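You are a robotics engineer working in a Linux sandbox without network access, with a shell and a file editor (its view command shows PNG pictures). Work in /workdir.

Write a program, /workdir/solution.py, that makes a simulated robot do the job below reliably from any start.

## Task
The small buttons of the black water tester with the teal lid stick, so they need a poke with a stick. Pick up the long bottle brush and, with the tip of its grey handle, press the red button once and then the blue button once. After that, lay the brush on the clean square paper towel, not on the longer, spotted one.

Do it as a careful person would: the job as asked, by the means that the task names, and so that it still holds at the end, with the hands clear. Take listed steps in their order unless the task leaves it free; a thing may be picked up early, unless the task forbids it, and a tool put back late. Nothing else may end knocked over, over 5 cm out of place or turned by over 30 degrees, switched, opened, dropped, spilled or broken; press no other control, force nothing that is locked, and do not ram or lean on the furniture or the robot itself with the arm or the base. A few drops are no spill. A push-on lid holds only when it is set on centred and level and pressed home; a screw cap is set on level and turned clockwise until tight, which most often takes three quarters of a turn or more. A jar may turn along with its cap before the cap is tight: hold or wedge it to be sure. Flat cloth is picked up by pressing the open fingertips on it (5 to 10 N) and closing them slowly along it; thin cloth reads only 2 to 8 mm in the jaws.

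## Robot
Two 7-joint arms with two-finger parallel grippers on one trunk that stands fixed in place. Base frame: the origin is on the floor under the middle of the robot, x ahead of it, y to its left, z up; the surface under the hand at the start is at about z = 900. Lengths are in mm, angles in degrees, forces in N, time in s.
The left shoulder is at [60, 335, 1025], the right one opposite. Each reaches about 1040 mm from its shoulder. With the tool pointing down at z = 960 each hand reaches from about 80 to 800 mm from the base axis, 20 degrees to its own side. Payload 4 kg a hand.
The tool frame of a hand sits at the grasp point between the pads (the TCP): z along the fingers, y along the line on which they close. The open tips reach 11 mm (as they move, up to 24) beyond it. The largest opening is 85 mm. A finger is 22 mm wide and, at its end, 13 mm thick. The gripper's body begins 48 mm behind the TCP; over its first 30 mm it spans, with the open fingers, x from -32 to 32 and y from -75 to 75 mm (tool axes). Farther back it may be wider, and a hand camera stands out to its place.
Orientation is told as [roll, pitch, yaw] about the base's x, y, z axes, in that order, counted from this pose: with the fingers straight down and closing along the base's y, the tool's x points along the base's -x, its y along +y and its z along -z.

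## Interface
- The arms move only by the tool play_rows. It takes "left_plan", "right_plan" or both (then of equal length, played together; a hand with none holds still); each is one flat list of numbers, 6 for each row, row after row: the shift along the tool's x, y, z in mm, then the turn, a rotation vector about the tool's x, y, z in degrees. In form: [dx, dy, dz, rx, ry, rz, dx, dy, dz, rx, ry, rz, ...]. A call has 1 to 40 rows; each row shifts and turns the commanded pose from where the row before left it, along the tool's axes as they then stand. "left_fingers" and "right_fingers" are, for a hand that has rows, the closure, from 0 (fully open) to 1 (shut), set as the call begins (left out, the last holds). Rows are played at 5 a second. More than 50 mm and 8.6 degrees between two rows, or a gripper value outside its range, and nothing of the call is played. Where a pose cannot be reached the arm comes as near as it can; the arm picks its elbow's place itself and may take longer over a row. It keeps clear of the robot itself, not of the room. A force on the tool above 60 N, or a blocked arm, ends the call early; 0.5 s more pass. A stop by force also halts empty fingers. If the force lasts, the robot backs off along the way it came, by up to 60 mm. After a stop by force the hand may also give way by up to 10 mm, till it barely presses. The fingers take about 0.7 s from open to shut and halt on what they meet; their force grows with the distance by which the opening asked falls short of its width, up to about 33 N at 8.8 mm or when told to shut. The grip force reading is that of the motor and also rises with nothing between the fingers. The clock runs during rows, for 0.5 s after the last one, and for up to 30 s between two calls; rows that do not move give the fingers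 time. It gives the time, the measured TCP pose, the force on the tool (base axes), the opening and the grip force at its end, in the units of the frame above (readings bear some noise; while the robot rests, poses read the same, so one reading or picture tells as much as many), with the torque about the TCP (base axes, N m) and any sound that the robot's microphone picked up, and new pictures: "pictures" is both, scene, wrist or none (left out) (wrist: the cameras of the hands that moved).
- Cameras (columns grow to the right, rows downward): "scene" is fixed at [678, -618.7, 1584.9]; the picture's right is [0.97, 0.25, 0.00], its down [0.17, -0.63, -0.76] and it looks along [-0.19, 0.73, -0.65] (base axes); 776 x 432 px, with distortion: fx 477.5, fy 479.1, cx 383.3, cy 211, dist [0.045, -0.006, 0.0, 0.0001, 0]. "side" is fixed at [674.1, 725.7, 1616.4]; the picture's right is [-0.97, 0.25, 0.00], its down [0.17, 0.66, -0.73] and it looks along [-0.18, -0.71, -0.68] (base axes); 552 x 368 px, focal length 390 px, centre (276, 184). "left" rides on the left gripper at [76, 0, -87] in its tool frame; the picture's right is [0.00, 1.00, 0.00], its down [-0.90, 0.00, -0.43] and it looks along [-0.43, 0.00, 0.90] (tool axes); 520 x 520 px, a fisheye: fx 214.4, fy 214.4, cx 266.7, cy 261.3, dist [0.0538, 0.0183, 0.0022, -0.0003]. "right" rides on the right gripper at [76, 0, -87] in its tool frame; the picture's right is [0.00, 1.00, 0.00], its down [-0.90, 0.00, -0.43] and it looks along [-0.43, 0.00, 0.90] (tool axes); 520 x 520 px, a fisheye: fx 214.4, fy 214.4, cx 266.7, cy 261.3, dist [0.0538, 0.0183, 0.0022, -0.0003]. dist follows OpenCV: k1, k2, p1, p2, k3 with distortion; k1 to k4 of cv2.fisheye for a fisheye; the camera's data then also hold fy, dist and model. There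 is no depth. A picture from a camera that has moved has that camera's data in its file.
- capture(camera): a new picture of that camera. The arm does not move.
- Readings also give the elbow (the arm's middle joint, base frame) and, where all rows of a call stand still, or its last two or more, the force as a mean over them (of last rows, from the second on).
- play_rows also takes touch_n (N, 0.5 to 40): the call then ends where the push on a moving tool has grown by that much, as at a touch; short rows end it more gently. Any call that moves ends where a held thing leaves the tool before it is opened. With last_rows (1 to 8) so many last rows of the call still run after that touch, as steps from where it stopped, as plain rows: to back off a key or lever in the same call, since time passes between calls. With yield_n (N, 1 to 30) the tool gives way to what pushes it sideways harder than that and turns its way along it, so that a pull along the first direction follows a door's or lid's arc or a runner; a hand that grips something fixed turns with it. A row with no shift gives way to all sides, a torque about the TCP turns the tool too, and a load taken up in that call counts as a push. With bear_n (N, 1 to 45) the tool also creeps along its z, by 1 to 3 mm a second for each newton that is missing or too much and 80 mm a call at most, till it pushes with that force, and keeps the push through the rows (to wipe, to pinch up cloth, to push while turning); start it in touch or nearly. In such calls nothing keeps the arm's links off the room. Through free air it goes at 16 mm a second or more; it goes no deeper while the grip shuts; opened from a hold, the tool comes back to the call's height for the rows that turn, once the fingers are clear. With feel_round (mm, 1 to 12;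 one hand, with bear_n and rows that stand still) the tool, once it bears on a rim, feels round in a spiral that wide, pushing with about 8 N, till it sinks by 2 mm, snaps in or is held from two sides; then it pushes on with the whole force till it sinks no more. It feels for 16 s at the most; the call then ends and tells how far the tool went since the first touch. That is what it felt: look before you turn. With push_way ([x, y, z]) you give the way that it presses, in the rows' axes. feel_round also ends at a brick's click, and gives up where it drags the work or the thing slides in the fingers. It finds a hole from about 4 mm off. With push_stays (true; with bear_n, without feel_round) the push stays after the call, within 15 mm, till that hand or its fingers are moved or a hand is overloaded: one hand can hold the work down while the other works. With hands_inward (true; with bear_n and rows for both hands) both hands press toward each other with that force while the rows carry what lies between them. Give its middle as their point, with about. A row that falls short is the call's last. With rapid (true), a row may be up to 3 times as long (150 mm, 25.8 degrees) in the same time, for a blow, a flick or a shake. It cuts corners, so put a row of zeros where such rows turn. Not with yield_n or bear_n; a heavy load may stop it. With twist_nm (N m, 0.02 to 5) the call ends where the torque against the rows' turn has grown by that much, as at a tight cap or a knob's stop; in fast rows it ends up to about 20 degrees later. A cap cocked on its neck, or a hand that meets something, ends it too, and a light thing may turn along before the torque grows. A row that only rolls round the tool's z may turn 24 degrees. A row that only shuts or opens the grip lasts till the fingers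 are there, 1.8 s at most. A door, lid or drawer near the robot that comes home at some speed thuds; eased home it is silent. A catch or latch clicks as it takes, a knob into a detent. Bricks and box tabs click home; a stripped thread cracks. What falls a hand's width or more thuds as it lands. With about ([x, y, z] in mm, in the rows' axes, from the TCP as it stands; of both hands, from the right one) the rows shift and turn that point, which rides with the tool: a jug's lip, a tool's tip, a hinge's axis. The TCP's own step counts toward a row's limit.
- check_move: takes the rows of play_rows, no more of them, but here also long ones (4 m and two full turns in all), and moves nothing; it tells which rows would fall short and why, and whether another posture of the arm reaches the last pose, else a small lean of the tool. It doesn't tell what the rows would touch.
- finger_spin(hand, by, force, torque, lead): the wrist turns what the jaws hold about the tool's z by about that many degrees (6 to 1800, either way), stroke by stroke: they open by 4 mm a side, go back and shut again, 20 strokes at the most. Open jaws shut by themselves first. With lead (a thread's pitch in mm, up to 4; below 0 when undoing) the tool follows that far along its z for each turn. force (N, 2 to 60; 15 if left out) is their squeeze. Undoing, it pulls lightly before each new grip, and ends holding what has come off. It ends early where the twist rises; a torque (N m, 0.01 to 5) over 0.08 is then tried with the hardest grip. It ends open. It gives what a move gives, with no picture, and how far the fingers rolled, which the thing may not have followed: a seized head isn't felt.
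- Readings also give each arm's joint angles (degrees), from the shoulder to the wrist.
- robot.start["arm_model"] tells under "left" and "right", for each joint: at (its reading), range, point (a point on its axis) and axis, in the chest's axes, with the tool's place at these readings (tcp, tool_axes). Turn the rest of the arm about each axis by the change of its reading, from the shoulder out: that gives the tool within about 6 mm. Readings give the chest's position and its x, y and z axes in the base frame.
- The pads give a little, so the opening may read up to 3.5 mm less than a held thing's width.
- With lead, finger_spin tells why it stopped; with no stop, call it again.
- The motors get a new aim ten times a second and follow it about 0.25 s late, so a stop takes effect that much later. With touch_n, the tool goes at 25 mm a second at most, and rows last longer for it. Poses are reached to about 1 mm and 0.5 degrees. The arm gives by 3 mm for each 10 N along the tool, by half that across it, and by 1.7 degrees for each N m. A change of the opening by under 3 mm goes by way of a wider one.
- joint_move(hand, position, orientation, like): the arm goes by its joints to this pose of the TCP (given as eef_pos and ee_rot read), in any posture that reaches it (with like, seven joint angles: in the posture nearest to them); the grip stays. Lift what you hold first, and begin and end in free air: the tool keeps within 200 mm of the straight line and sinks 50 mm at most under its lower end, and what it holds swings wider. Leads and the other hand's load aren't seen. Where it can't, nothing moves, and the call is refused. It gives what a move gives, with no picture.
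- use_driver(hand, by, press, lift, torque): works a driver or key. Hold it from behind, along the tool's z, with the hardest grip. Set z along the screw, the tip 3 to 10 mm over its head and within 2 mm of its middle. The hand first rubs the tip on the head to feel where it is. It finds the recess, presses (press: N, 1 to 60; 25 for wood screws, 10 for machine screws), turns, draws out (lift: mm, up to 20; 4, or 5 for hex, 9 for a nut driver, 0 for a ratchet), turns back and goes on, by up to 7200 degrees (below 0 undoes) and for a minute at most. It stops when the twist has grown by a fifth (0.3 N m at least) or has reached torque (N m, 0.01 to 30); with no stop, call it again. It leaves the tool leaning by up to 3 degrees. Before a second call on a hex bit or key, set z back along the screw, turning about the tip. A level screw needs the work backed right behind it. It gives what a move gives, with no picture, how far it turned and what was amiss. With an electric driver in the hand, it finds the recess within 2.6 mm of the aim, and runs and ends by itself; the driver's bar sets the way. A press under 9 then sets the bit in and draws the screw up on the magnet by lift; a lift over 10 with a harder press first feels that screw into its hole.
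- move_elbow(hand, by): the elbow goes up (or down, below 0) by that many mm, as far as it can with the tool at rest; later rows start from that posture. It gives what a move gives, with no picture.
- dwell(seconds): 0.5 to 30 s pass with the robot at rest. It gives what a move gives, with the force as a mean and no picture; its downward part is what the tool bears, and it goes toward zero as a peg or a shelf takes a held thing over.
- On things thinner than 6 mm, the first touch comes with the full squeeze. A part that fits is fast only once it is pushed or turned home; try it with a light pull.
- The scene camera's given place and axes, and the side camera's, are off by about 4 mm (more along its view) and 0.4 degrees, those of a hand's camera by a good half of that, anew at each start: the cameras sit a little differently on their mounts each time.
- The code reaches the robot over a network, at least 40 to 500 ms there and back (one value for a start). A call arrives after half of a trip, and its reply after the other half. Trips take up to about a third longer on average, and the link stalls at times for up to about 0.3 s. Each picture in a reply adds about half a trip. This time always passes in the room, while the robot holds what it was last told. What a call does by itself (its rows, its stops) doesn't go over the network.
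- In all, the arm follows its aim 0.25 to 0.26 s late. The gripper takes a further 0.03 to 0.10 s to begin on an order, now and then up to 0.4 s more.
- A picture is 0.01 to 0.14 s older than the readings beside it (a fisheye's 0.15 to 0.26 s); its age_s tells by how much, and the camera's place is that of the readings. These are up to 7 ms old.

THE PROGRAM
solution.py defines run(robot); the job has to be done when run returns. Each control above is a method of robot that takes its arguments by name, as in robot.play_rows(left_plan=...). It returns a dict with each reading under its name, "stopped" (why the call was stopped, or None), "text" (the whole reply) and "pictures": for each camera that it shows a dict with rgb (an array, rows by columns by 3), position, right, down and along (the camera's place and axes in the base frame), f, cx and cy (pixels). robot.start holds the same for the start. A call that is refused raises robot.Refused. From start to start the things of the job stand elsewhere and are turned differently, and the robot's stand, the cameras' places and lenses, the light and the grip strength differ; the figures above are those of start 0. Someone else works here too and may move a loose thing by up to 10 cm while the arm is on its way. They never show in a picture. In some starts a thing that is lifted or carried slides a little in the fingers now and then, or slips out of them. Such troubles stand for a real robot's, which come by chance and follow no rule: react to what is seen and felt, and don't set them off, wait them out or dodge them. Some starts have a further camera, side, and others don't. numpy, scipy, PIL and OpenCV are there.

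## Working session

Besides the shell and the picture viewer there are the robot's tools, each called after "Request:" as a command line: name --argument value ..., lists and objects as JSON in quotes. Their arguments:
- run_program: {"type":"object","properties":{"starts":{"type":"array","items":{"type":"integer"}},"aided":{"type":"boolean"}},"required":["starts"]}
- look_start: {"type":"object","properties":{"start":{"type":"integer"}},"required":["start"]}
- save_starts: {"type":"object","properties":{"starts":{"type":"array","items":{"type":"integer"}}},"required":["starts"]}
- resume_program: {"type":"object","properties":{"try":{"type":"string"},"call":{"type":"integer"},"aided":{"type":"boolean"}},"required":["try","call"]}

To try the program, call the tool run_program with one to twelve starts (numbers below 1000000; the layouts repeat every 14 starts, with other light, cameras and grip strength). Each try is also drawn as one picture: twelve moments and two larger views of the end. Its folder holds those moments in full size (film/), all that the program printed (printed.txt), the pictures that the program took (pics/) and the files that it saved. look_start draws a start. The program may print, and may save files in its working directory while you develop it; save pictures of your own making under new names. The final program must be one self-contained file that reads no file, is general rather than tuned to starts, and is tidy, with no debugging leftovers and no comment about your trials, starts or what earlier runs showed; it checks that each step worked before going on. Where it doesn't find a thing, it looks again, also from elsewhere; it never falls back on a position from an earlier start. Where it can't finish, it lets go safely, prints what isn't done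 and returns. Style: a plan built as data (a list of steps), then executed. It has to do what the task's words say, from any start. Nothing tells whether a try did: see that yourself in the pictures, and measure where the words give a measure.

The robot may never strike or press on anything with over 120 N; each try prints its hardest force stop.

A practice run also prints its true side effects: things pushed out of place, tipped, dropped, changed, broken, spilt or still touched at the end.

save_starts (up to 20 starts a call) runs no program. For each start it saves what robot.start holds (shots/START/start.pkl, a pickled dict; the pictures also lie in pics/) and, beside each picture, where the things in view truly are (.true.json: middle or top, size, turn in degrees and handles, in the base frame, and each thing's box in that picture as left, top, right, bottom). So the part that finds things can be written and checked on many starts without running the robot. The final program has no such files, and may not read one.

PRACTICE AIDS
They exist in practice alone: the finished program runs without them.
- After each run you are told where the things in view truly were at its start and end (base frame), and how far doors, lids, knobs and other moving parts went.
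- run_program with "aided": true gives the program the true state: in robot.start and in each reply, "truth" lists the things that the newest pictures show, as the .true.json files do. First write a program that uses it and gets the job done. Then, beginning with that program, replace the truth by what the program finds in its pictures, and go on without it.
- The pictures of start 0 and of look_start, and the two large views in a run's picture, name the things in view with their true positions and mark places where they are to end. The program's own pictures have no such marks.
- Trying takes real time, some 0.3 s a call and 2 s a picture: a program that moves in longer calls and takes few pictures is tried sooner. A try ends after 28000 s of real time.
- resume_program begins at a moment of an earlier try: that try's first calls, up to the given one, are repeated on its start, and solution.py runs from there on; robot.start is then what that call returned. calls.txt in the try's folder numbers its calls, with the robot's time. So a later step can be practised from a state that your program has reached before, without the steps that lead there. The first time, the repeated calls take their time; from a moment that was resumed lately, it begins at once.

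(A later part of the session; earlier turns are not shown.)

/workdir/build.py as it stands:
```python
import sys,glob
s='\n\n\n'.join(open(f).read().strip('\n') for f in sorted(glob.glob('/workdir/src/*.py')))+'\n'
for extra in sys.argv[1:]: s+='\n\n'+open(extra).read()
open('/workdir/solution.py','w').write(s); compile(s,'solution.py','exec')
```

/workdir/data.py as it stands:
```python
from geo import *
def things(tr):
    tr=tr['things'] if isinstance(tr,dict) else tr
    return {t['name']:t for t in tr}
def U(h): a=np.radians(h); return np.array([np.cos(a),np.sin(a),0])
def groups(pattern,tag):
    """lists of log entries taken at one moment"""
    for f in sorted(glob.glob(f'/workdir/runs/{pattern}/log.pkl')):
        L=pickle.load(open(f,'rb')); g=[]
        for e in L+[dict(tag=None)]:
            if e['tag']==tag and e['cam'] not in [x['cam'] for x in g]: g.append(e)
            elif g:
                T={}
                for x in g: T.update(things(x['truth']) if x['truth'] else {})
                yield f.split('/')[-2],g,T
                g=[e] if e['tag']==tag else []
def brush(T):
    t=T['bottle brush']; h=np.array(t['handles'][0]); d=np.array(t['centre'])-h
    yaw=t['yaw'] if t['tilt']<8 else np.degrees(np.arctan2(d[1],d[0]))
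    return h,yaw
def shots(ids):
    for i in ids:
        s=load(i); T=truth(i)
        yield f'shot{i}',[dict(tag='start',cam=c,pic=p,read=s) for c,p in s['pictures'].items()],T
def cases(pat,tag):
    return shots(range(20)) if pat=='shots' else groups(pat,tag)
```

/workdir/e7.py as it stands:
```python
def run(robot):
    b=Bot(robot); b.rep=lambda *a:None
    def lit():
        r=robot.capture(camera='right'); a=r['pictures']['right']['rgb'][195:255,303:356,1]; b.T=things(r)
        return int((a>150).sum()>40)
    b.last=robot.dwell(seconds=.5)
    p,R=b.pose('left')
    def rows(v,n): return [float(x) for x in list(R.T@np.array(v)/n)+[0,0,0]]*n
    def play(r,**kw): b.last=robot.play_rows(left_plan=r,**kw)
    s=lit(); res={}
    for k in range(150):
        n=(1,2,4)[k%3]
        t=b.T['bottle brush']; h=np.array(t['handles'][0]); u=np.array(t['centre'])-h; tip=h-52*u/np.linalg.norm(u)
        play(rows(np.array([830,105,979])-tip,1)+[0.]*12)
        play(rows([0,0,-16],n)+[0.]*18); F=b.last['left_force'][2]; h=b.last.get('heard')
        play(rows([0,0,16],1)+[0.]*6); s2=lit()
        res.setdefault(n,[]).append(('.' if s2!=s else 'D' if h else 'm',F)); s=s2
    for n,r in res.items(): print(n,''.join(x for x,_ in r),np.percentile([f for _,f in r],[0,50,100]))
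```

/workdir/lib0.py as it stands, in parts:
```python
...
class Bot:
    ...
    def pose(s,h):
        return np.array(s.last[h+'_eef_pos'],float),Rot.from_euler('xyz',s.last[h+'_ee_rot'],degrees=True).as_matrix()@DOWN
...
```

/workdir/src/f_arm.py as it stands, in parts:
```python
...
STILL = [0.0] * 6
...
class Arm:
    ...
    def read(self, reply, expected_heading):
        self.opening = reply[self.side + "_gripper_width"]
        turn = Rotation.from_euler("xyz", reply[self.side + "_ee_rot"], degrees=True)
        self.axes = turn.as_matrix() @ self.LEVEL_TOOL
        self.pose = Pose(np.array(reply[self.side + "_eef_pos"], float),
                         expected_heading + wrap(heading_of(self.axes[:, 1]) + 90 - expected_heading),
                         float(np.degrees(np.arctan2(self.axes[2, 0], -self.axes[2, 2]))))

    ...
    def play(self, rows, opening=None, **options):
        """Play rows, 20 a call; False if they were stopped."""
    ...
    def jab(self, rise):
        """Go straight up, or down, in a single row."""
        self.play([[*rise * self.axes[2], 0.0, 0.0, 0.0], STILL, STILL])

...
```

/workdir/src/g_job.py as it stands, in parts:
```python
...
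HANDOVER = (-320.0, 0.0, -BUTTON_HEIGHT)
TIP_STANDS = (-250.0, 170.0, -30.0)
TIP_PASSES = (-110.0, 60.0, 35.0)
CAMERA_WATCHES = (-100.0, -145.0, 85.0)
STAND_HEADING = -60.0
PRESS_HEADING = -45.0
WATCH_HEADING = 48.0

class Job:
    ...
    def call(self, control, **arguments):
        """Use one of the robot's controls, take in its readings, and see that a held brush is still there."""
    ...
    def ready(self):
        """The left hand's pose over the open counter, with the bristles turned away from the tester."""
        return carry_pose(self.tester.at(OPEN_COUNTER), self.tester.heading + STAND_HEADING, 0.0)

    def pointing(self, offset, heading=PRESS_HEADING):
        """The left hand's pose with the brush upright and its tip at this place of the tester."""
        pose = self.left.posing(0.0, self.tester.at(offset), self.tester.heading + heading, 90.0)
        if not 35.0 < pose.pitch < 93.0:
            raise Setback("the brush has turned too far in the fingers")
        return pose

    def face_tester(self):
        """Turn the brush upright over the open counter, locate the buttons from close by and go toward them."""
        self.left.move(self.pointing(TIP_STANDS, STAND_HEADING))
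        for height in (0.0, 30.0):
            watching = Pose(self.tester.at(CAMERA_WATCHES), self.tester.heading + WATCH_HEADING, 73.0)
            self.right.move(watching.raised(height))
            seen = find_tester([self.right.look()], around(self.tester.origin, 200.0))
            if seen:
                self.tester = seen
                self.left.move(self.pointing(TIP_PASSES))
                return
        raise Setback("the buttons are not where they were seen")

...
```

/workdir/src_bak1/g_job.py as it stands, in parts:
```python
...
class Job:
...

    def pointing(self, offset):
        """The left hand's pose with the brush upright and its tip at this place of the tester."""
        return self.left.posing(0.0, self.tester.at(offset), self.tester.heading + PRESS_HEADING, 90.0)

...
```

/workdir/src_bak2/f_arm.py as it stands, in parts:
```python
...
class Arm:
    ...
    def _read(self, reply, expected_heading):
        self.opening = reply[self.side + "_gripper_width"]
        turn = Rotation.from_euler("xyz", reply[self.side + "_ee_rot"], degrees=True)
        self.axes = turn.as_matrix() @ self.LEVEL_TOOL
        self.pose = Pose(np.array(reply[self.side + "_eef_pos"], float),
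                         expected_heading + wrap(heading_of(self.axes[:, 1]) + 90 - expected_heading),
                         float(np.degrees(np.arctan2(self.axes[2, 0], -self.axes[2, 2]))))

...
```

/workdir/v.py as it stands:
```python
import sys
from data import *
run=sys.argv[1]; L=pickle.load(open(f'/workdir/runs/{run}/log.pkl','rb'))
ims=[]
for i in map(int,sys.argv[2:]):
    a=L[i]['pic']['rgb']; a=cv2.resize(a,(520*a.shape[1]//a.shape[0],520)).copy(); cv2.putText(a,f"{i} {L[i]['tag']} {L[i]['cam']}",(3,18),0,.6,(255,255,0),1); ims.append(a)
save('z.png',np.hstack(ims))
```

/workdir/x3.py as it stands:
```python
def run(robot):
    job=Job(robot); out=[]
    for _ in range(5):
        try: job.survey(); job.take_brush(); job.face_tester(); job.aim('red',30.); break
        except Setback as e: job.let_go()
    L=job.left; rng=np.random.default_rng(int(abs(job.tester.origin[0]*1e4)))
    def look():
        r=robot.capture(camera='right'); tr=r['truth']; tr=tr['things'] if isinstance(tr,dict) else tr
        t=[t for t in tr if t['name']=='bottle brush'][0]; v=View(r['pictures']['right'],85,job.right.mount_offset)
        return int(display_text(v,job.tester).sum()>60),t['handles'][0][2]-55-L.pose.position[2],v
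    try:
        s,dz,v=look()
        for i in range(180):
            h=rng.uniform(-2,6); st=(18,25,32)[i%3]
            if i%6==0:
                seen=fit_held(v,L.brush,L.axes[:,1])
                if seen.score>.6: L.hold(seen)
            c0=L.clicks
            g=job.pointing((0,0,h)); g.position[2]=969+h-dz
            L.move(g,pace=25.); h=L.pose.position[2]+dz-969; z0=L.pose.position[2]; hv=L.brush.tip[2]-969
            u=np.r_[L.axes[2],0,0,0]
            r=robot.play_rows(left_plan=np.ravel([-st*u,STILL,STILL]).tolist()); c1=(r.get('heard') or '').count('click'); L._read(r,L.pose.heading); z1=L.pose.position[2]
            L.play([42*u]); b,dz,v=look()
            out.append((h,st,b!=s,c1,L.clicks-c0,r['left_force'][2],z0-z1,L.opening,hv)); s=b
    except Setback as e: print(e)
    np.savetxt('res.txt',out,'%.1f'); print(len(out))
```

```bash
cd /workdir; grep -h KEYS runs/030_start112/dev.txt; for s in 112 113 114 116 120 121; do echo $s; grep -h "face_tester play_ l\|lay_on_towel play_ l\| press play_ l.*click\|display_text" runs/030_start$s/dev.txt | sed 's/play_ l//; s/F=\[[^]]*\]//' | cut -c1-130; done; grep -h fit_held runs/030_*/dev.txt | sed 's/tip.*shift/shift/' | head -40; python v.py 030_start112 11 13 16
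```

```text
KEYS capture ['stopped', 'text', 'taken', 'truth', 'pictures']
KEYS check_move ['stopped', 'text', 'every row is in reach', 'truth', 'pictures']
112
[58.6] face_tester  n=11 p=[ 574  288 1009]  w=24.5 q=[-72  80 -96 108  38  32  45] e=[ 178  728 1102]  
[64.6] face_tester  n=6 p=[ 710  174 1074]  w=24.5 q=[-47  56 -77  99  34   5  24] e=[ 286  590 1264]  
    #12 display_text lit 0 (0.0s)
[74.0] press  n=3 p=[ 820  114 1034]  w=24.5 q=[-30  65 -69  80  36   6  27] e=[ 385  526 1208] click 
    #15 display_text lit 557 (0.1s)
    #16 display_text lit 544 (0.0s)
[80.5] press  n=3 p=[ 821  158 1033]  w=24.5 q=[-35  70 -76  79  39  10  30] e=[ 376  566 1176] click 
    #18 display_text lit 363 (0.1s)
[84.3] lay_on_towel  n=9 p=[ 572  288 1012]  w=24.5 q=[-72  83 -97 108  38  33  46] e=[ 176  729 1086]  
[87.2] lay_on_towel  n=11 p=[ 436  475 1003]  w=24.5 q=[-69  39 -83  95  39  82  30] e=[ 142  579 1354]  
113
[62.1] face_tester  n=11 p=[ 571  288 1020]  w=23.9 q=[-30  33   0 109 -77  74 140] e=[ 256  450 1379]  
[68.8] face_tester  n=6 p=[ 713  174 1086]  w=23.9 q=[-10  30  -5  98 -94  46 124] e=[ 264  370 1389]  
    #13 display_text lit 0 (0.0s)
[79.2] press  n=3 p=[ 820  113 1040]  w=23.9 q=[ -2  46  -6  79 -96  40 121] e=[ 359  350 1319] click 
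    #15 display_text lit 871 (0.1s)
    #16 display_text lit 877 (0.0s)
[89.0] press  n=3 p=[ 822  155 1039]  w=23.9 q=[ -7  47  -6  79 -95  44 123] e=[ 361  375 1312] click 
    #19 display_text lit 618 (0.1s)
[93.2] lay_on_towel  n=9 p=[ 580  288 1019]  w=23.9 q=[-30  35  -1 107 -77  75 141] e=[ 265  458 1367]  
[96.2] lay_on_towel  n=11 p=[ 435  478 1006]  w=23.6 q=[-8 16 18 96 -5 69 75] e=[ 174  349 1431]  
114
[55.6] face_tester  n=10 p=[ 622  238 1016]  w=24.4 q=[-60  65 -85 101  22  28  51] e=[ 238  662 1214]  
[61.6] face_tester  n=6 p=[ 762  126 1081]  w=24.4 q=[-32  50 -66  82  18  18  31] e=[ 326  504 1299]  
    #12 display_text lit 0 (0.0s)
[68.2] press  n=3 p=[ 872   64 1034]  w=24.4 q=[-14  63 -59  58  20  22  35] e=[ 419  431 1220] click 
    #14 display_text lit 732 (0.1s)
    #15 display_text lit 731 (0.0s)
[77.5] press  n=3 p=[ 871  107 1034]  w=24.4 q=[-20  65 -63  60  20  22  39] e=[ 410  466 1209] click 
    #18 display_text lit 518 (0.1s)
[81.3] lay_on_towel  n=9 p=[ 625  240 1006]  w=24.4 q=[-60  68 -85 100  24  29  53] e=[ 244  672 1186]  
[83.9] lay_on_towel  n=10 p=[ 486  426 1008]  w=24.4 q=[-52  33 -64  88  30  78  32] e=[ 192  513 1379]  
116
[56.5] face_tester  n=11 p=[ 521  332 1014]  w=24.5 q=[ -81   84 -101  111   37   41   47] e=[ 112  746 1071]  
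[62.5] face_tester  n=6 p=[ 664  224 1083]  w=24.5 q=[-59  58 -85 105  36  10  25] e=[ 237  640 1252]  
    #13 display_text lit 0 (0.0s)
[71.4] press  n=3 p=[ 770  166 1034]  w=24.5 q=[-40  65 -74  90  39   5  27] e=[ 344  584 1208] click 
    #15 display_text lit 657 (0.1s)
    #16 display_text lit 656 (0.0s)
[79.1] press  n=3 p=[ 772  208 1034]  w=24.5 q=[-46  70 -80  89  41  10  31] e=[ 328  621 1173] click 
    #19 display_text lit 476 (0.1s)
[82.7] lay_on_towel  n=9 p=[ 527  340 1008]  w=24.5 q=[ -80   87 -101  109   37   43   49] e=[ 114  746 1055]  
[85.5] lay_on_towel  n=11 p=[ 380  525 1006]  w=24.5 q=[-84  41 -91  99  42  84  35] e=[  79  602 1345]  
120
[45.8] face_tester  n=11 p=[ 621  286 1008]  w=24.4 q=[-65  64 -74 100 -16  30  93] e=[ 210  677 1210]  
[52.5] face_tester  n=6 p=[ 762  176 1072]  w=24.4 q=[-40  55 -67  89 -23  10  79] e=[ 314  559 1273]  
    #13 display_text lit 0 (0.0s)
[62.1] press  n=3 p=[ 870  116 1034]  w=24.4 q=[-22  64 -57  65 -20  16  76] e=[ 404  483 1215] click 
    #15 display_text lit 767 (0.1s)
    #16 display_text lit 761 (0.0s)
[70.7] press  n=3 p=[ 872  160 1033]  w=24.4 q=[-27  66 -60  66 -22  18  82] e=[ 398  512 1203] click 
    #19 display_text lit 552 (0.1s)
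[74.7] lay_on_towel  n=9 p=[ 627  293 1009]  w=24.4 q=[-65  66 -73  97 -16  34  95] e=[ 214  677 1206]  
[77.5] lay_on_towel  n=11 p=[ 482  476 1006]  w=24.4 q=[-44  25 -38  88  17  73  52] e=[ 180  458 1407]  
121
[56.0] face_tester  n=11 p=[ 522  290 1008]  w=24.2 q=[-78  82 -99 116  41  32  42] e=[ 137  739 1090]  
[62.6] face_tester  n=6 p=[ 658  177 1075]  w=24.2 q=[-53  52 -78 109  36   0  19] e=[ 249  596 1291]  
    #12 display_text lit 0 (0.0s)
[71.8] press  n=3 p=[ 771  116 1033]  w=24.2 q=[-34  61 -68  90  38   0  22] e=[ 360  541 1233] click 
    #14 display_text lit 669 (0.1s)
    #15 display_text lit 677 (0.0s)
[80.2] press  n=3 p=[ 770  158 1027]  w=24.2 q=[-40  66 -73  91  40   3  26] e=[ 350  582 1200] click 
    #17 display_text lit 488 (0.1s)
[84.6] lay_on_towel  n=9 p=[ 526  291 1012]  w=24.2 q=[ -77   84 -100  115   41   34   42] e=[ 143  743 1077]  
[87.5] lay_on_towel  n=11 p=[ 386  476 1002]  w=24.2 q=[-80  38 -91 103  39  80  29] e=[  92  584 1360]  
    #12 fit_held score 0.95 shift [ 0.3 -0.3 -2. ] 0.0 ERR [-0.   0.3  0.4] 0.2 (2.3s)
    #13 fit_held score 0.91 shift [-0.3  0.2 -1.5] 0.3 ERR [-0.8  0.1 -1.5] 0.8 (0.7s)
    #14 fit_held score 0.92 shift [ 0.2 -0.2  0.3] 0.0 ERR [-0.6 -0.2 -1.2] 0.6 (0.5s)
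    #16 fit_held score 0.86 shift [-1.  1.  2.] 1.1 ERR [-1.8 -0.5  0.7] 1.0 (0.6s)
    #17 fit_held score 0.86 shift [-0.1  0.1 -1.2] 0.2 ERR [-1.7  0.3 -0.1] 0.8 (0.6s)
    #12 fit_held score 0.85 shift [ 1.  -1.   4.1] 0.0 ERR [ 0.4 -0.2  1.1] 0.3 (2.4s)
    #13 fit_held score 0.83 shift [ 0.1 -0.1 -2.2] 0.1 ERR [ 0.5 -0.9 -1.2] 0.2 (0.7s)
    #14 fit_held score 0.85 shift [-0.1  0.1  0.1] 0.1 ERR [ 0.3 -1.5 -1. ] 0.4 (0.5s)
    #16 fit_held score 0.78 shift [-0.5  0.5  2. ] 0.8 ERR [ 0.1 -1.2  0.6] 0.8 (0.6s)
    #17 fit_held score 0.78 shift [-0.1  0.1 -2.1] 0.2 ERR [-0.1 -0.4 -2.5] 0.6 (0.6s)
    #18 fit_held score 0.79 shift [-0.3  0.3 -0.1] 0.0 ERR [-0.4 -0.7 -2. ] 0.9 (0.5s)
    #12 fit_held score 0.95 shift [ 0.2 -0.2  4.7] 0.0 ERR [-2.5 -0.2  0.4] 1.6 (1.5s)
    #13 fit_held score 0.91 shift [-0.3  0.3  0.3] 0.0 ERR [-2.5  1.   0.7] 1.3 (0.6s)
    #15 fit_held score 0.89 shift [-1.3  1.3  0.3] 1.6 ERR [-2.2  0.7  0.7] 1.1 (0.5s)
    #16 fit_held score 0.88 shift [-0.1  0.  -1.5] 0.2 ERR [-2.   0.3 -1.3] 1.3 (0.6s)
    #17 fit_held score 0.87 shift [ 0.2 -0.2  1. ] 0.0 ERR [-2.   0.8 -0.3] 1.1 (1.9s)
    #12 fit_held score 0.94 shift [ 1.2 -1.2  4.8] 0.1 ERR [ 0.1 -1.  -0.3] 0.9 (2.3s)
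    #13 fit_held score 0.92 shift [-0.1  0.1  0.8] 0.0 ERR [-1.1 -0.8  0.4] 0.9 (0.7s)
    #14 fit_held score 0.90 shift [-0.5  0.5 -0.4] 0.1 ERR [-0.8 -1.3  0.8] 1.2 (0.5s)
    #16 fit_held score 0.88 shift [-0.2  0.2  1. ] 0.8 ERR [ 0.2 -0.7  1.3] 1.0 (0.6s)
    #17 fit_held score 0.84 shift [-0.3  0.3 -1.6] 0.0 ERR [-1.4 -0.7 -0.8] 1.3 (0.6s)
    #18 fit_held score 0.83 shift [-0.1  0.1  1.7] 0.1 ERR [-0.2 -0.6  1.3] 0.9 (0.6s)
    #12 fit_held score 0.90 shift [ 1.  -1.1 -2.7] 0.4 ERR [-1.1 -1.5  0. ] 1.2 (2.1s)
    #13 fit_held score 0.90 shift [ 0.3 -0.4  0.3] 0.1 ERR [-0.  -1.9  0.9] 1.0 (0.7s)
    #14 fit_held score 0.89 shift [-0.5  0.6 -0.6] 0.2 ERR [ 0.3 -0.5  0.7] 0.7 (0.7s)
    #16 fit_held score 0.89 shift [-0.6  0.6  1.4] 1.4 ERR [-1.  -1.4  1.4] 1.3 (0.5s)
    #17 fit_held score 0.85 shift [ 0.  -0.  -0.6] 0.1 ERR [-0.6 -0.5  0.2] 1.0 (0.5s)
    #18 fit_held score 0.86 shift [ 0.1 -0.2  0.1] 0.0 ERR [ 0.8 -0.8  0.1] 0.6 (0.6s)
    #12 fit_held score 0.92 shift [-0.4  0.4 -0.8] 0.4 ERR [-0.9  0.3  0.3] 0.5 (2.5s)
    #13 fit_held score 0.90 shift [-0.2  0.2 -0.3] 0.1 ERR [-0.9  1.2 -0.6] 0.6 (0.8s)
    #15 fit_held score 0.87 shift [-0.4  0.4  1.3] 0.7 ERR [-0.7  1.5  1.2] 0.5 (0.6s)
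    #16 fit_held score 0.86 shift [-0.1  0.1 -0.5] 0.1 ERR [-1.6  1.2  0.4] 0.8 (1.1s)
```

View /workdir/z.png

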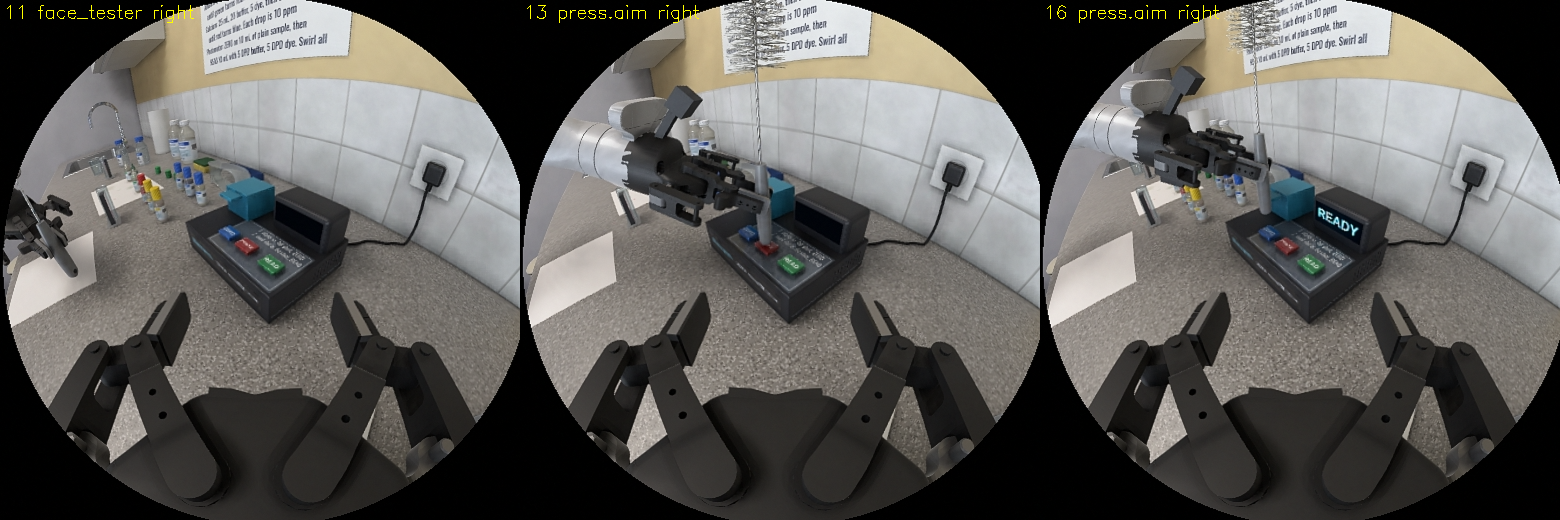

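```bash
cd /workdir; python - <<'E'
p='src/g_job.py'; s=open(p).read()
s=s.replace("STAND_HEADING = -60.0\nPRESS_HEADING = -45.0\nWATCH_HEADING = 48.0","WORK_HEADING = -55.0\nWATCH_HEADING = 46.0")
s=s.replace("TIP_STANDS = (-250.0, 170.0, -30.0)","TIP_STANDS = (-255.0, 160.0, -30.0)")
s=s.replace("self.tester.heading + STAND_HEADING, 0.0)","self.tester.heading + WORK_HEADING, 0.0)")
s=s.replace("def pointing(self, offset, heading=PRESS_HEADING):","def pointing(self, offset):").replace("self.tester.heading + heading, 90.0)","self.tester.heading + WORK_HEADING, 90.0)")
s=s.replace("self.pointing(TIP_STANDS, STAND_HEADING)","self.pointing(TIP_STANDS)")
open(p,'w').write(s)
s=open('x3.py').read()
s=s.replace("range(180)","range(150)").replace("st=(18,25,32)[i%3]","st=(22,28)[i%2]").replace("c0=L.clicks","c0=job.clicks")
s=s.replace("r=robot.play_rows(left_plan=np.ravel([-st*u,STILL,STILL]).tolist()); c1=(r.get('heard') or '').count('click'); L._read(r,L.pose.heading); z1","r=job.call('play_rows',left_plan=np.ravel([-st*u,STILL,STILL]).tolist()); c1=job.clicks-c0; z1")
s=s.replace("L.play([42*u])","L.jab(42.)").replace("L.clicks-c0","job.clicks-c0-c1")
open('x3.py','w').write(s)
E
grep -n "HEADING" src/*.py; cat x3.py | sed -n 12,26p; python build.py x3.py
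```

```text
src/g_job.py:21:WORK_HEADING = -55.0
src/g_job.py:22:WATCH_HEADING = 46.0
src/g_job.py:136:        return carry_pose(self.tester.at(OPEN_COUNTER), self.tester.heading + WORK_HEADING, 0.0)
src/g_job.py:140:        pose = self.left.posing(0.0, self.tester.at(offset), self.tester.heading + WORK_HEADING, 90.0)
src/g_job.py:149:            watching = Pose(self.tester.at(CAMERA_WATCHES), self.tester.heading + WATCH_HEADING, 73.0)
        s,dz,v=look()
        for i in range(150):
            h=rng.uniform(-2,6); st=(22,28)[i%2]
            if i%6==0:
                seen=fit_held(v,L.brush,L.axes[:,1])
                if seen.score>.6: L.hold(seen)
            c0=job.clicks
            g=job.pointing((0,0,h)); g.position[2]=969+h-dz
            L.move(g,pace=25.); h=L.pose.position[2]+dz-969; z0=L.pose.position[2]; hv=L.brush.tip[2]-969
            u=np.r_[L.axes[2],0,0,0]
            r=job.call('play_rows',left_plan=np.ravel([-st*u,STILL,STILL]).tolist()); c1=job.clicks-c0; z1=L.pose.position[2]
            L.jab(42.); b,dz,v=look()
            out.append((h,st,b!=s,c1,job.clicks-c0-c1,r['left_force'][2],z0-z1,L.opening,hv)); s=b
    except Setback as e: print(e)
    np.savetxt('res.txt',out,'%.1f'); print(len(out))
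```

Request:
run_program --starts '[112,113,114,116,120,121]' --aided true

```text
start 112: the program ran to its end; ended at 327 s after 310 calls; force stops 0; side effects: bottle brush is still touched; picture: runs/031_start112/film.png
truly, at the start (base frame, mm): bottle brush middle [493.0, -115.0, 932.0], turned 119.0 degrees; power button middle [830.0, 105.0, 966.0], slid to -0.0 (shut 0.0, open 3.0); zero button middle [830.0, 148.0, 966.0], slid to -0.0 (shut 0.0, open 3.0); spare paper towel middle [500.0, 400.0, 900.0]; pool thermometer middle [730.0, -156.0, 907.0], turned -70.0 degrees; chlorine tablet middle [682.0, -286.0, 911.0], turned -90.0 degrees; tablet tub middle [710.0, -286.0, 930.0], turned -90.0 degrees; chlorine tablet middle [710.0, -314.0, 911.0], turned -90.0 degrees; read button middle [830.0, 55.0, 966.0], slid to -0.0 (shut 0.0, open 3.0); chlorine tablet middle [738.0, -286.0, 911.0], turned -90.0 degrees
truly, at the end (base frame, mm): bottle brush middle [818.0, 107.0, 1133.0], turned -64.0 degrees; power button middle [830.0, 105.0, 965.0], slid to 1.0 (shut 0.0, open 3.0); zero button middle [830.0, 148.0, 966.0], slid to -0.0 (shut 0.0, open 3.0); spare paper towel middle [500.0, 400.0, 900.0]; read button middle [830.0, 55.0, 966.0], slid to -0.0 (shut 0.0, open 3.0); photometer middle [880.0, 130.0, 957.0], turned -90.0 degrees; photometer lid middle [901.0, 190.0, 991.0], turned to 0.0 degrees (shut 0.0, open 88.0); pool thermometer middle [730.0, -156.0, 907.0], turned -70.0 degrees; spare sample bottle cap middle [850.0, -276.0, 1023.0], turned -84.0 degrees; yellow dropper cap middle [790.0, 390.0, 971.0], turned -85.0 degrees; tablet tub middle [710.0, -286.0, 930.0], turned -90.0 degrees; spare sample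 bottle middle [850.0, -276.0, 964.0], turned -84.0 degrees; blue dropper cap middle [900.0, 390.0, 971.0], turned -94.0 degrees; dpd dye dropper middle [790.0, 390.0, 940.0], turned -85.0 degrees; chlorine tablet middle [738.0, -286.0, 911.0], turned -90.0 degrees; chlorine tablet middle [682.0, -286.0, 911.0], turned -90.0 degrees
truly, parts that move: power button slides from 0 (shut) to 3 (open) mm: -0 at the start, -0 to 3 on the way, 1 at the end; zero button slides from 0 (shut) to 3 (open) mm: -0 at the start, -0 to -0 on the way, -0 at the end; read button slides from 0 (shut) to 3 (open) mm: -0 at the start, -0 to -0 on the way, -0 at the end; top right test bench drawer slides from 0 (shut) to 655 (open) mm: 0 at the start, 0 to 0 on the way, 0 at the end; second right test bench drawer slides from 0 (shut) to 655 (open) mm: 0 at the start, 0 to 0 on the way, 0 at the end; photometer lid turns from 0 (shut) to 88 (open) degrees: -0 at the start, -0 to -0 on the way, 0 at the end
the left arm did not get to its goal
70

start 113: the program ran to its end; ended at 588 s after 458 calls; force stops 0; side effects: bottle brush is still touched; picture: runs/031_start113/film.png
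truly, at the start (base frame, mm): bottle brush middle [490.0, 163.0, 932.0], turned 175.0 degrees; power button middle [830.0, 105.0, 966.0], slid to -0.0 (shut 0.0, open 3.0); zero button middle [830.0, 148.0, 966.0], slid to -0.0 (shut 0.0, open 3.0); spare paper towel middle [500.0, 400.0, 900.0]; read button middle [830.0, 55.0, 966.0], slid to -0.0 (shut 0.0, open 3.0); pool thermometer middle [793.0, -100.0, 907.0], turned -70.0 degrees; chlorine tablet middle [745.0, -230.0, 911.0], turned -90.0 degrees; tablet tub middle [773.0, -230.0, 930.0], turned -90.0 degrees; chlorine tablet middle [773.0, -258.0, 911.0], turned -90.0 degrees; top right test bench drawer middle [701.0, -113.0, 769.0], slid to 0.0 (shut 0.0, open 655.0); photometer middle [880.0, 130.0, 957.0], turned -90.0 degrees; spare sample bottle cap middle [913.0, -220.0, 1023.0], turned -84.0 degrees; photometer lid middle [901.0, 190.0, 991.0], turned to -0.0 degrees (shut 0.0, open 88.0)
truly, at the end (base frame, mm): bottle brush middle [843.0, 104.0, 1151.0], turned -116.0 degrees; power button middle [830.0, 105.0, 966.0], slid to -0.0 (shut 0.0, open 3.0); zero button middle [830.0, 148.0, 966.0], slid to -0.0 (shut 0.0, open 3.0); spare paper towel middle [500.0, 400.0, 900.0]; read button middle [830.0, 55.0, 966.0], slid to -0.0 (shut 0.0, open 3.0); photometer lid middle [901.0, 190.0, 991.0], turned to -0.0 degrees (shut 0.0, open 88.0); photometer middle [880.0, 130.0, 957.0], turned -90.0 degrees; pool thermometer middle [793.0, -100.0, 907.0], turned -70.0 degrees; chlorine tablet middle [773.0, -202.0, 911.0], turned -90.0 degrees; tablet tub middle [773.0, -230.0, 930.0], turned -90.0 degrees; chlorine tablet middle [745.0, -230.0, 911.0], turned -90.0 degrees; spare sample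 bottle cap middle [913.0, -220.0, 1023.0], turned -84.0 degrees; chlorine tablet middle [773.0, -258.0, 911.0], turned -90.0 degrees; spare sample bottle middle [913.0, -220.0, 964.0], turned -84.0 degrees; yellow dropper cap middle [790.0, 390.0, 971.0], turned -85.0 degrees; blue dropper cap middle [900.0, 390.0, 971.0], turned -94.0 degrees
truly, parts that move: power button slides from 0 (shut) to 3 (open) mm: -0 at the start, -0 to 3 on the way, -0 at the end; zero button slides from 0 (shut) to 3 (open) mm: -0 at the start, -0 to -0 on the way, -0 at the end; read button slides from 0 (shut) to 3 (open) mm: -0 at the start, -0 to -0 on the way, -0 at the end; top right test bench drawer slides from 0 (shut) to 655 (open) mm: 0 at the start, 0 to 0 on the way, 0 at the end; photometer lid turns from 0 (shut) to 88 (open) degrees: -0 at the start, -0 to -0 on the way, -0 at the end
the brush has turned too far in the fingers
96

start 114: the program ran to its end; ended at 312 s after 298 calls; force stops 0; side effects: none; picture: runs/031_start114/film.png
truly, at the start (base frame, mm): bottle brush middle [568.0, -117.0, 932.0], turned 83.0 degrees; power button middle [880.0, 55.0, 966.0], slid to -0.0 (shut 0.0, open 3.0); zero button middle [880.0, 98.0, 966.0], slid to -0.0 (shut 0.0, open 3.0); spare paper towel middle [550.0, 350.0, 900.0]; chlorine comparator middle [728.0, 454.0, 947.0], turned -96.0 degrees
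truly, at the end (base frame, mm): bottle brush middle [807.0, -10.0, 967.0], turned 139.0 degrees; power button middle [880.0, 55.0, 966.0], slid to -0.0 (shut 0.0, open 3.0); zero button middle [880.0, 98.0, 966.0], slid to -0.0 (shut 0.0, open 3.0); spare paper towel middle [550.0, 350.0, 900.0]; read button middle [880.0, 5.0, 966.0], slid to -0.0 (shut 0.0, open 3.0); photometer lid middle [951.0, 140.0, 991.0], turned to -0.0 degrees (shut 0.0, open 88.0); photometer middle [930.0, 80.0, 957.0], turned -90.0 degrees; pool thermometer middle [780.0, -203.0, 907.0], turned -70.0 degrees; spare sample bottle cap middle [900.0, -323.0, 1023.0], turned -84.0 degrees; yellow dropper cap middle [840.0, 340.0, 971.0], turned -85.0 degrees; blue dropper cap middle [950.0, 340.0, 971.0], turned -94.0 degrees; dpd dye dropper middle [840.0, 340.0, 940.0], turned -85.0 degrees; tablet tub middle [760.0, -333.0, 930.0], turned -90.0 degrees; spare sample bottle middle [900.0, -323.0, 964.0], turned -84.0 degrees; edta titrant dropper middle [950.0, 340.0, 940.0], turned -94.0 degrees; photometer cord middle [1136.0, -51.0, 929.0]
truly, parts that move: power button slides from 0 (shut) to 3 (open) mm: -0 at the start, -0 to 3 on the way, -0 at the end; zero button slides from 0 (shut) to 3 (open) mm: -0 at the start, -0 to -0 on the way, -0 at the end; top right test bench drawer slides from 0 (shut) to 655 (open) mm: 0 at the start, 0 to 0 on the way, 0 at the end; read button slides from 0 (shut) to 3 (open) mm: -0 at the start, -0 to -0 on the way, -0 at the end; second right test bench drawer slides from 0 (shut) to 655 (open) mm: 0 at the start, 0 to 0 on the way, 0 at the end; photometer lid turns from 0 (shut) to 88 (open) degrees: -0 at the start, -0 to -0 on the way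, -0 at the end
the brush slipped out of the fingers
67

start 116: the program ran to its end; ended at 255 s after 244 calls; force stops 0; side effects: bottle brush is still touched; bottle brush does not stay where it was left; picture: runs/031_start116/film.png
truly, at the start (base frame, mm): bottle brush middle [485.0, -58.0, 932.0], turned 115.0 degrees; power button middle [780.0, 155.0, 966.0], slid to -0.0 (shut 0.0, open 3.0); zero button middle [780.0, 198.0, 966.0], slid to -0.0 (shut 0.0, open 3.0); spare paper towel middle [450.0, 450.0, 900.0]; chlorine tablet middle [697.0, -180.0, 911.0], turned -90.0 degrees; chlorine tablet middle [725.0, -152.0, 911.0], turned -90.0 degrees; tablet tub middle [725.0, -180.0, 930.0], turned -90.0 degrees; pool thermometer middle [745.0, -50.0, 907.0], turned -70.0 degrees; chlorine tablet middle [725.0, -208.0, 911.0], turned -90.0 degrees; chlorine tablet middle [753.0, -180.0, 911.0], turned -90.0 degrees; read button middle [780.0, 105.0, 966.0], slid to -0.0 (shut 0.0, open 3.0); top right test bench drawer middle [651.0, -63.0, 769.0], slid to 0.0 (shut 0.0, open 655.0); spare sample bottle cap middle [865.0, -170.0, 1023.0], turned -84.0 degrees
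truly, at the end (base frame, mm): bottle brush middle [771.0, 157.0, 1145.0], turned -30.0 degrees; power button middle [780.0, 155.0, 966.0], slid to -0.0 (shut 0.0, open 3.0); zero button middle [780.0, 198.0, 966.0], slid to -0.0 (shut 0.0, open 3.0); spare paper towel middle [450.0, 450.0, 900.0]; read button middle [780.0, 105.0, 966.0], slid to -0.0 (shut 0.0, open 3.0); photometer middle [830.0, 180.0, 957.0], turned -90.0 degrees; photometer lid middle [851.0, 240.0, 991.0], turned to -0.0 degrees (shut 0.0, open 88.0); pool thermometer middle [745.0, -50.0, 907.0], turned -70.0 degrees; chlorine tablet middle [725.0, -152.0, 911.0], turned -90.0 degrees; tablet tub middle [725.0, -180.0, 930.0], turned -90.0 degrees; chlorine tablet middle [697.0, -180.0, 911.0], turned -90.0 degrees; chlorine tablet middle [753.0, -180.0, 911.0], turned -90.0 degrees; spare sample bottle cap middle [865.0, -170.0, 1023.0], turned -84.0 degrees; chlorine tablet middle [725.0, -208.0, 911.0], turned -90.0 degrees; yellow dropper cap middle [740.0, 440.0, 971.0], turned -85.0 degrees; spare sample bottle middle [865.0, -170.0, 964.0], turned -84.0 degrees
truly, parts that move: power button slides from 0 (shut) to 3 (open) mm: -0 at the start, -0 to 3 on the way, -0 at the end; zero button slides from 0 (shut) to 3 (open) mm: -0 at the start, -0 to -0 on the way, -0 at the end; read button slides from 0 (shut) to 3 (open) mm: -0 at the start, -0 to -0 on the way, -0 at the end; top right test bench drawer slides from 0 (shut) to 655 (open) mm: 0 at the start, 0 to 0 on the way, 0 at the end; photometer lid turns from 0 (shut) to 88 (open) degrees: -0 at the start, -0 to -0 on the way, -0 at the end
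the left arm did not get to its goal
54

start 120: the program ran to its end; ended at 386 s after 362 calls; force stops 0; side effects: bottle brush is still touched; picture: runs/031_start120/film.png
truly, at the start (base frame, mm): bottle brush middle [570.0, 185.0, 932.0], turned 11.0 degrees; power button middle [880.0, 105.0, 966.0], slid to -0.0 (shut 0.0, open 3.0); zero button middle [880.0, 148.0, 966.0], slid to -0.0 (shut 0.0, open 3.0); spare paper towel middle [550.0, 400.0, 900.0]
truly, at the end (base frame, mm): bottle brush middle [874.0, 110.0, 1156.0], turned -31.0 degrees; power button middle [880.0, 105.0, 966.0], slid to -0.0 (shut 0.0, open 3.0); zero button middle [880.0, 148.0, 966.0], slid to -0.0 (shut 0.0, open 3.0); spare paper towel middle [550.0, 400.0, 900.0]; read button middle [880.0, 55.0, 966.0], slid to -0.0 (shut 0.0, open 3.0); photometer lid middle [951.0, 190.0, 991.0], turned to -0.0 degrees (shut 0.0, open 88.0); photometer middle [930.0, 130.0, 957.0], turned -90.0 degrees; pool thermometer middle [780.0, -58.0, 907.0], turned -70.0 degrees; spare sample bottle cap middle [900.0, -178.0, 1023.0], turned -84.0 degrees; tablet tub middle [760.0, -188.0, 930.0], turned -90.0 degrees; spare sample bottle middle [900.0, -178.0, 964.0], turned -84.0 degrees; chlorine tablet middle [760.0, -216.0, 911.0], turned -90.0 degrees; yellow dropper cap middle [840.0, 390.0, 971.0], turned -85.0 degrees; blue dropper cap middle [950.0, 390.0, 971.0], turned -94.0 degrees; dpd dye dropper middle [840.0, 390.0, 940.0], turned -85.0 degrees; edta titrant dropper middle [950.0, 390.0, 940.0], turned -94.0 degrees
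truly, parts that move: power button slides from 0 (shut) to 3 (open) mm: -0 at the start, -0 to 3 on the way, -0 at the end; zero button slides from 0 (shut) to 3 (open) mm: -0 at the start, -0 to -0 on the way, -0 at the end; read button slides from 0 (shut) to 3 (open) mm: -0 at the start, -0 to -0 on the way, -0 at the end; photometer lid turns from 0 (shut) to 88 (open) degrees: -0 at the start, -0 to -0 on the way, -0 at the end; top right test bench drawer slides from 0 (shut) to 655 (open) mm: 0 at the start, 0 to 0 on the way, 0 at the end; right test bench cupboard door turns from 0 (shut) to 94 (open) degrees: 0 at the start, 0 to 0 on the way, 0 at the end
the brush has turned too far in the fingers
84

start 121: the program ran to its end; ended at 739 s after 627 calls; force stops 0; side effects: bottle brush is still touched; picture: runs/031_start121/film.png
truly, at the start (base frame, mm): bottle brush middle [469.0, -58.0, 932.0], turned 102.0 degrees; power button middle [780.0, 105.0, 966.0], slid to -0.0 (shut 0.0, open 3.0); zero button middle [780.0, 148.0, 966.0], slid to -0.0 (shut 0.0, open 3.0); spare paper towel middle [450.0, 400.0, 900.0]; chlorine tablet middle [589.0, -230.0, 911.0], turned -90.0 degrees; pool thermometer middle [637.0, -100.0, 907.0], turned -70.0 degrees; chlorine tablet middle [617.0, -202.0, 911.0], turned -90.0 degrees; tablet tub middle [617.0, -230.0, 930.0], turned -90.0 degrees; chlorine tablet middle [617.0, -258.0, 911.0], turned -90.0 degrees; chlorine tablet middle [645.0, -230.0, 911.0], turned -90.0 degrees; spare sample bottle cap middle [757.0, -220.0, 1023.0], turned -84.0 degrees; spare sample bottle middle [757.0, -220.0, 964.0], turned -84.0 degrees; read button middle [780.0, 55.0, 966.0], slid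 to -0.0 (shut 0.0, open 3.0); top right test bench drawer middle [651.0, -113.0, 769.0], slid to 0.0 (shut 0.0, open 655.0)
truly, at the end (base frame, mm): bottle brush middle [771.0, 108.0, 1156.0], turned -14.0 degrees; power button middle [780.0, 105.0, 966.0], slid to -0.0 (shut 0.0, open 3.0); zero button middle [780.0, 148.0, 966.0], slid to -0.0 (shut 0.0, open 3.0); spare paper towel middle [450.0, 400.0, 900.0]; read button middle [780.0, 55.0, 966.0], slid to -0.0 (shut 0.0, open 3.0); photometer middle [830.0, 130.0, 957.0], turned -90.0 degrees; photometer lid middle [851.0, 190.0, 991.0], turned to -0.0 degrees (shut 0.0, open 88.0); pool thermometer middle [637.0, -100.0, 907.0], turned -70.0 degrees; spare sample bottle cap middle [757.0, -220.0, 1023.0], turned -84.0 degrees; spare sample bottle middle [757.0, -220.0, 964.0], turned -84.0 degrees; chlorine tablet middle [617.0, -202.0, 911.0], turned -90.0 degrees; tablet tub middle [617.0, -230.0, 930.0], turned -90.0 degrees; chlorine tablet middle [589.0, -230.0, 911.0], turned -90.0 degrees; yellow dropper cap middle [740.0, 390.0, 971.0], turned -85.0 degrees; dpd dye dropper middle [740.0, 390.0, 940.0], turned -85.0 degrees; blue dropper cap middle [850.0, 390.0, 971.0], turned -94.0 degrees
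truly, parts that move: power button slides from 0 (shut) to 3 (open) mm: -0 at the start, -0 to 3 on the way, -0 at the end; zero button slides from 0 (shut) to 3 (open) mm: -0 at the start, -0 to 3 on the way, -0 at the end; read button slides from 0 (shut) to 3 (open) mm: -0 at the start, -0 to -0 on the way, -0 at the end; top right test bench drawer slides from 0 (shut) to 655 (open) mm: 0 at the start, 0 to 0 on the way, 0 at the end; second right test bench drawer slides from 0 (shut) to 655 (open) mm: 0 at the start, 0 to 0 on the way, 0 at the end; photometer lid turns from 0 (shut) to 88 (open) degrees: -0 at the start, -0 to -0 on the way, -0 at the end
150
```

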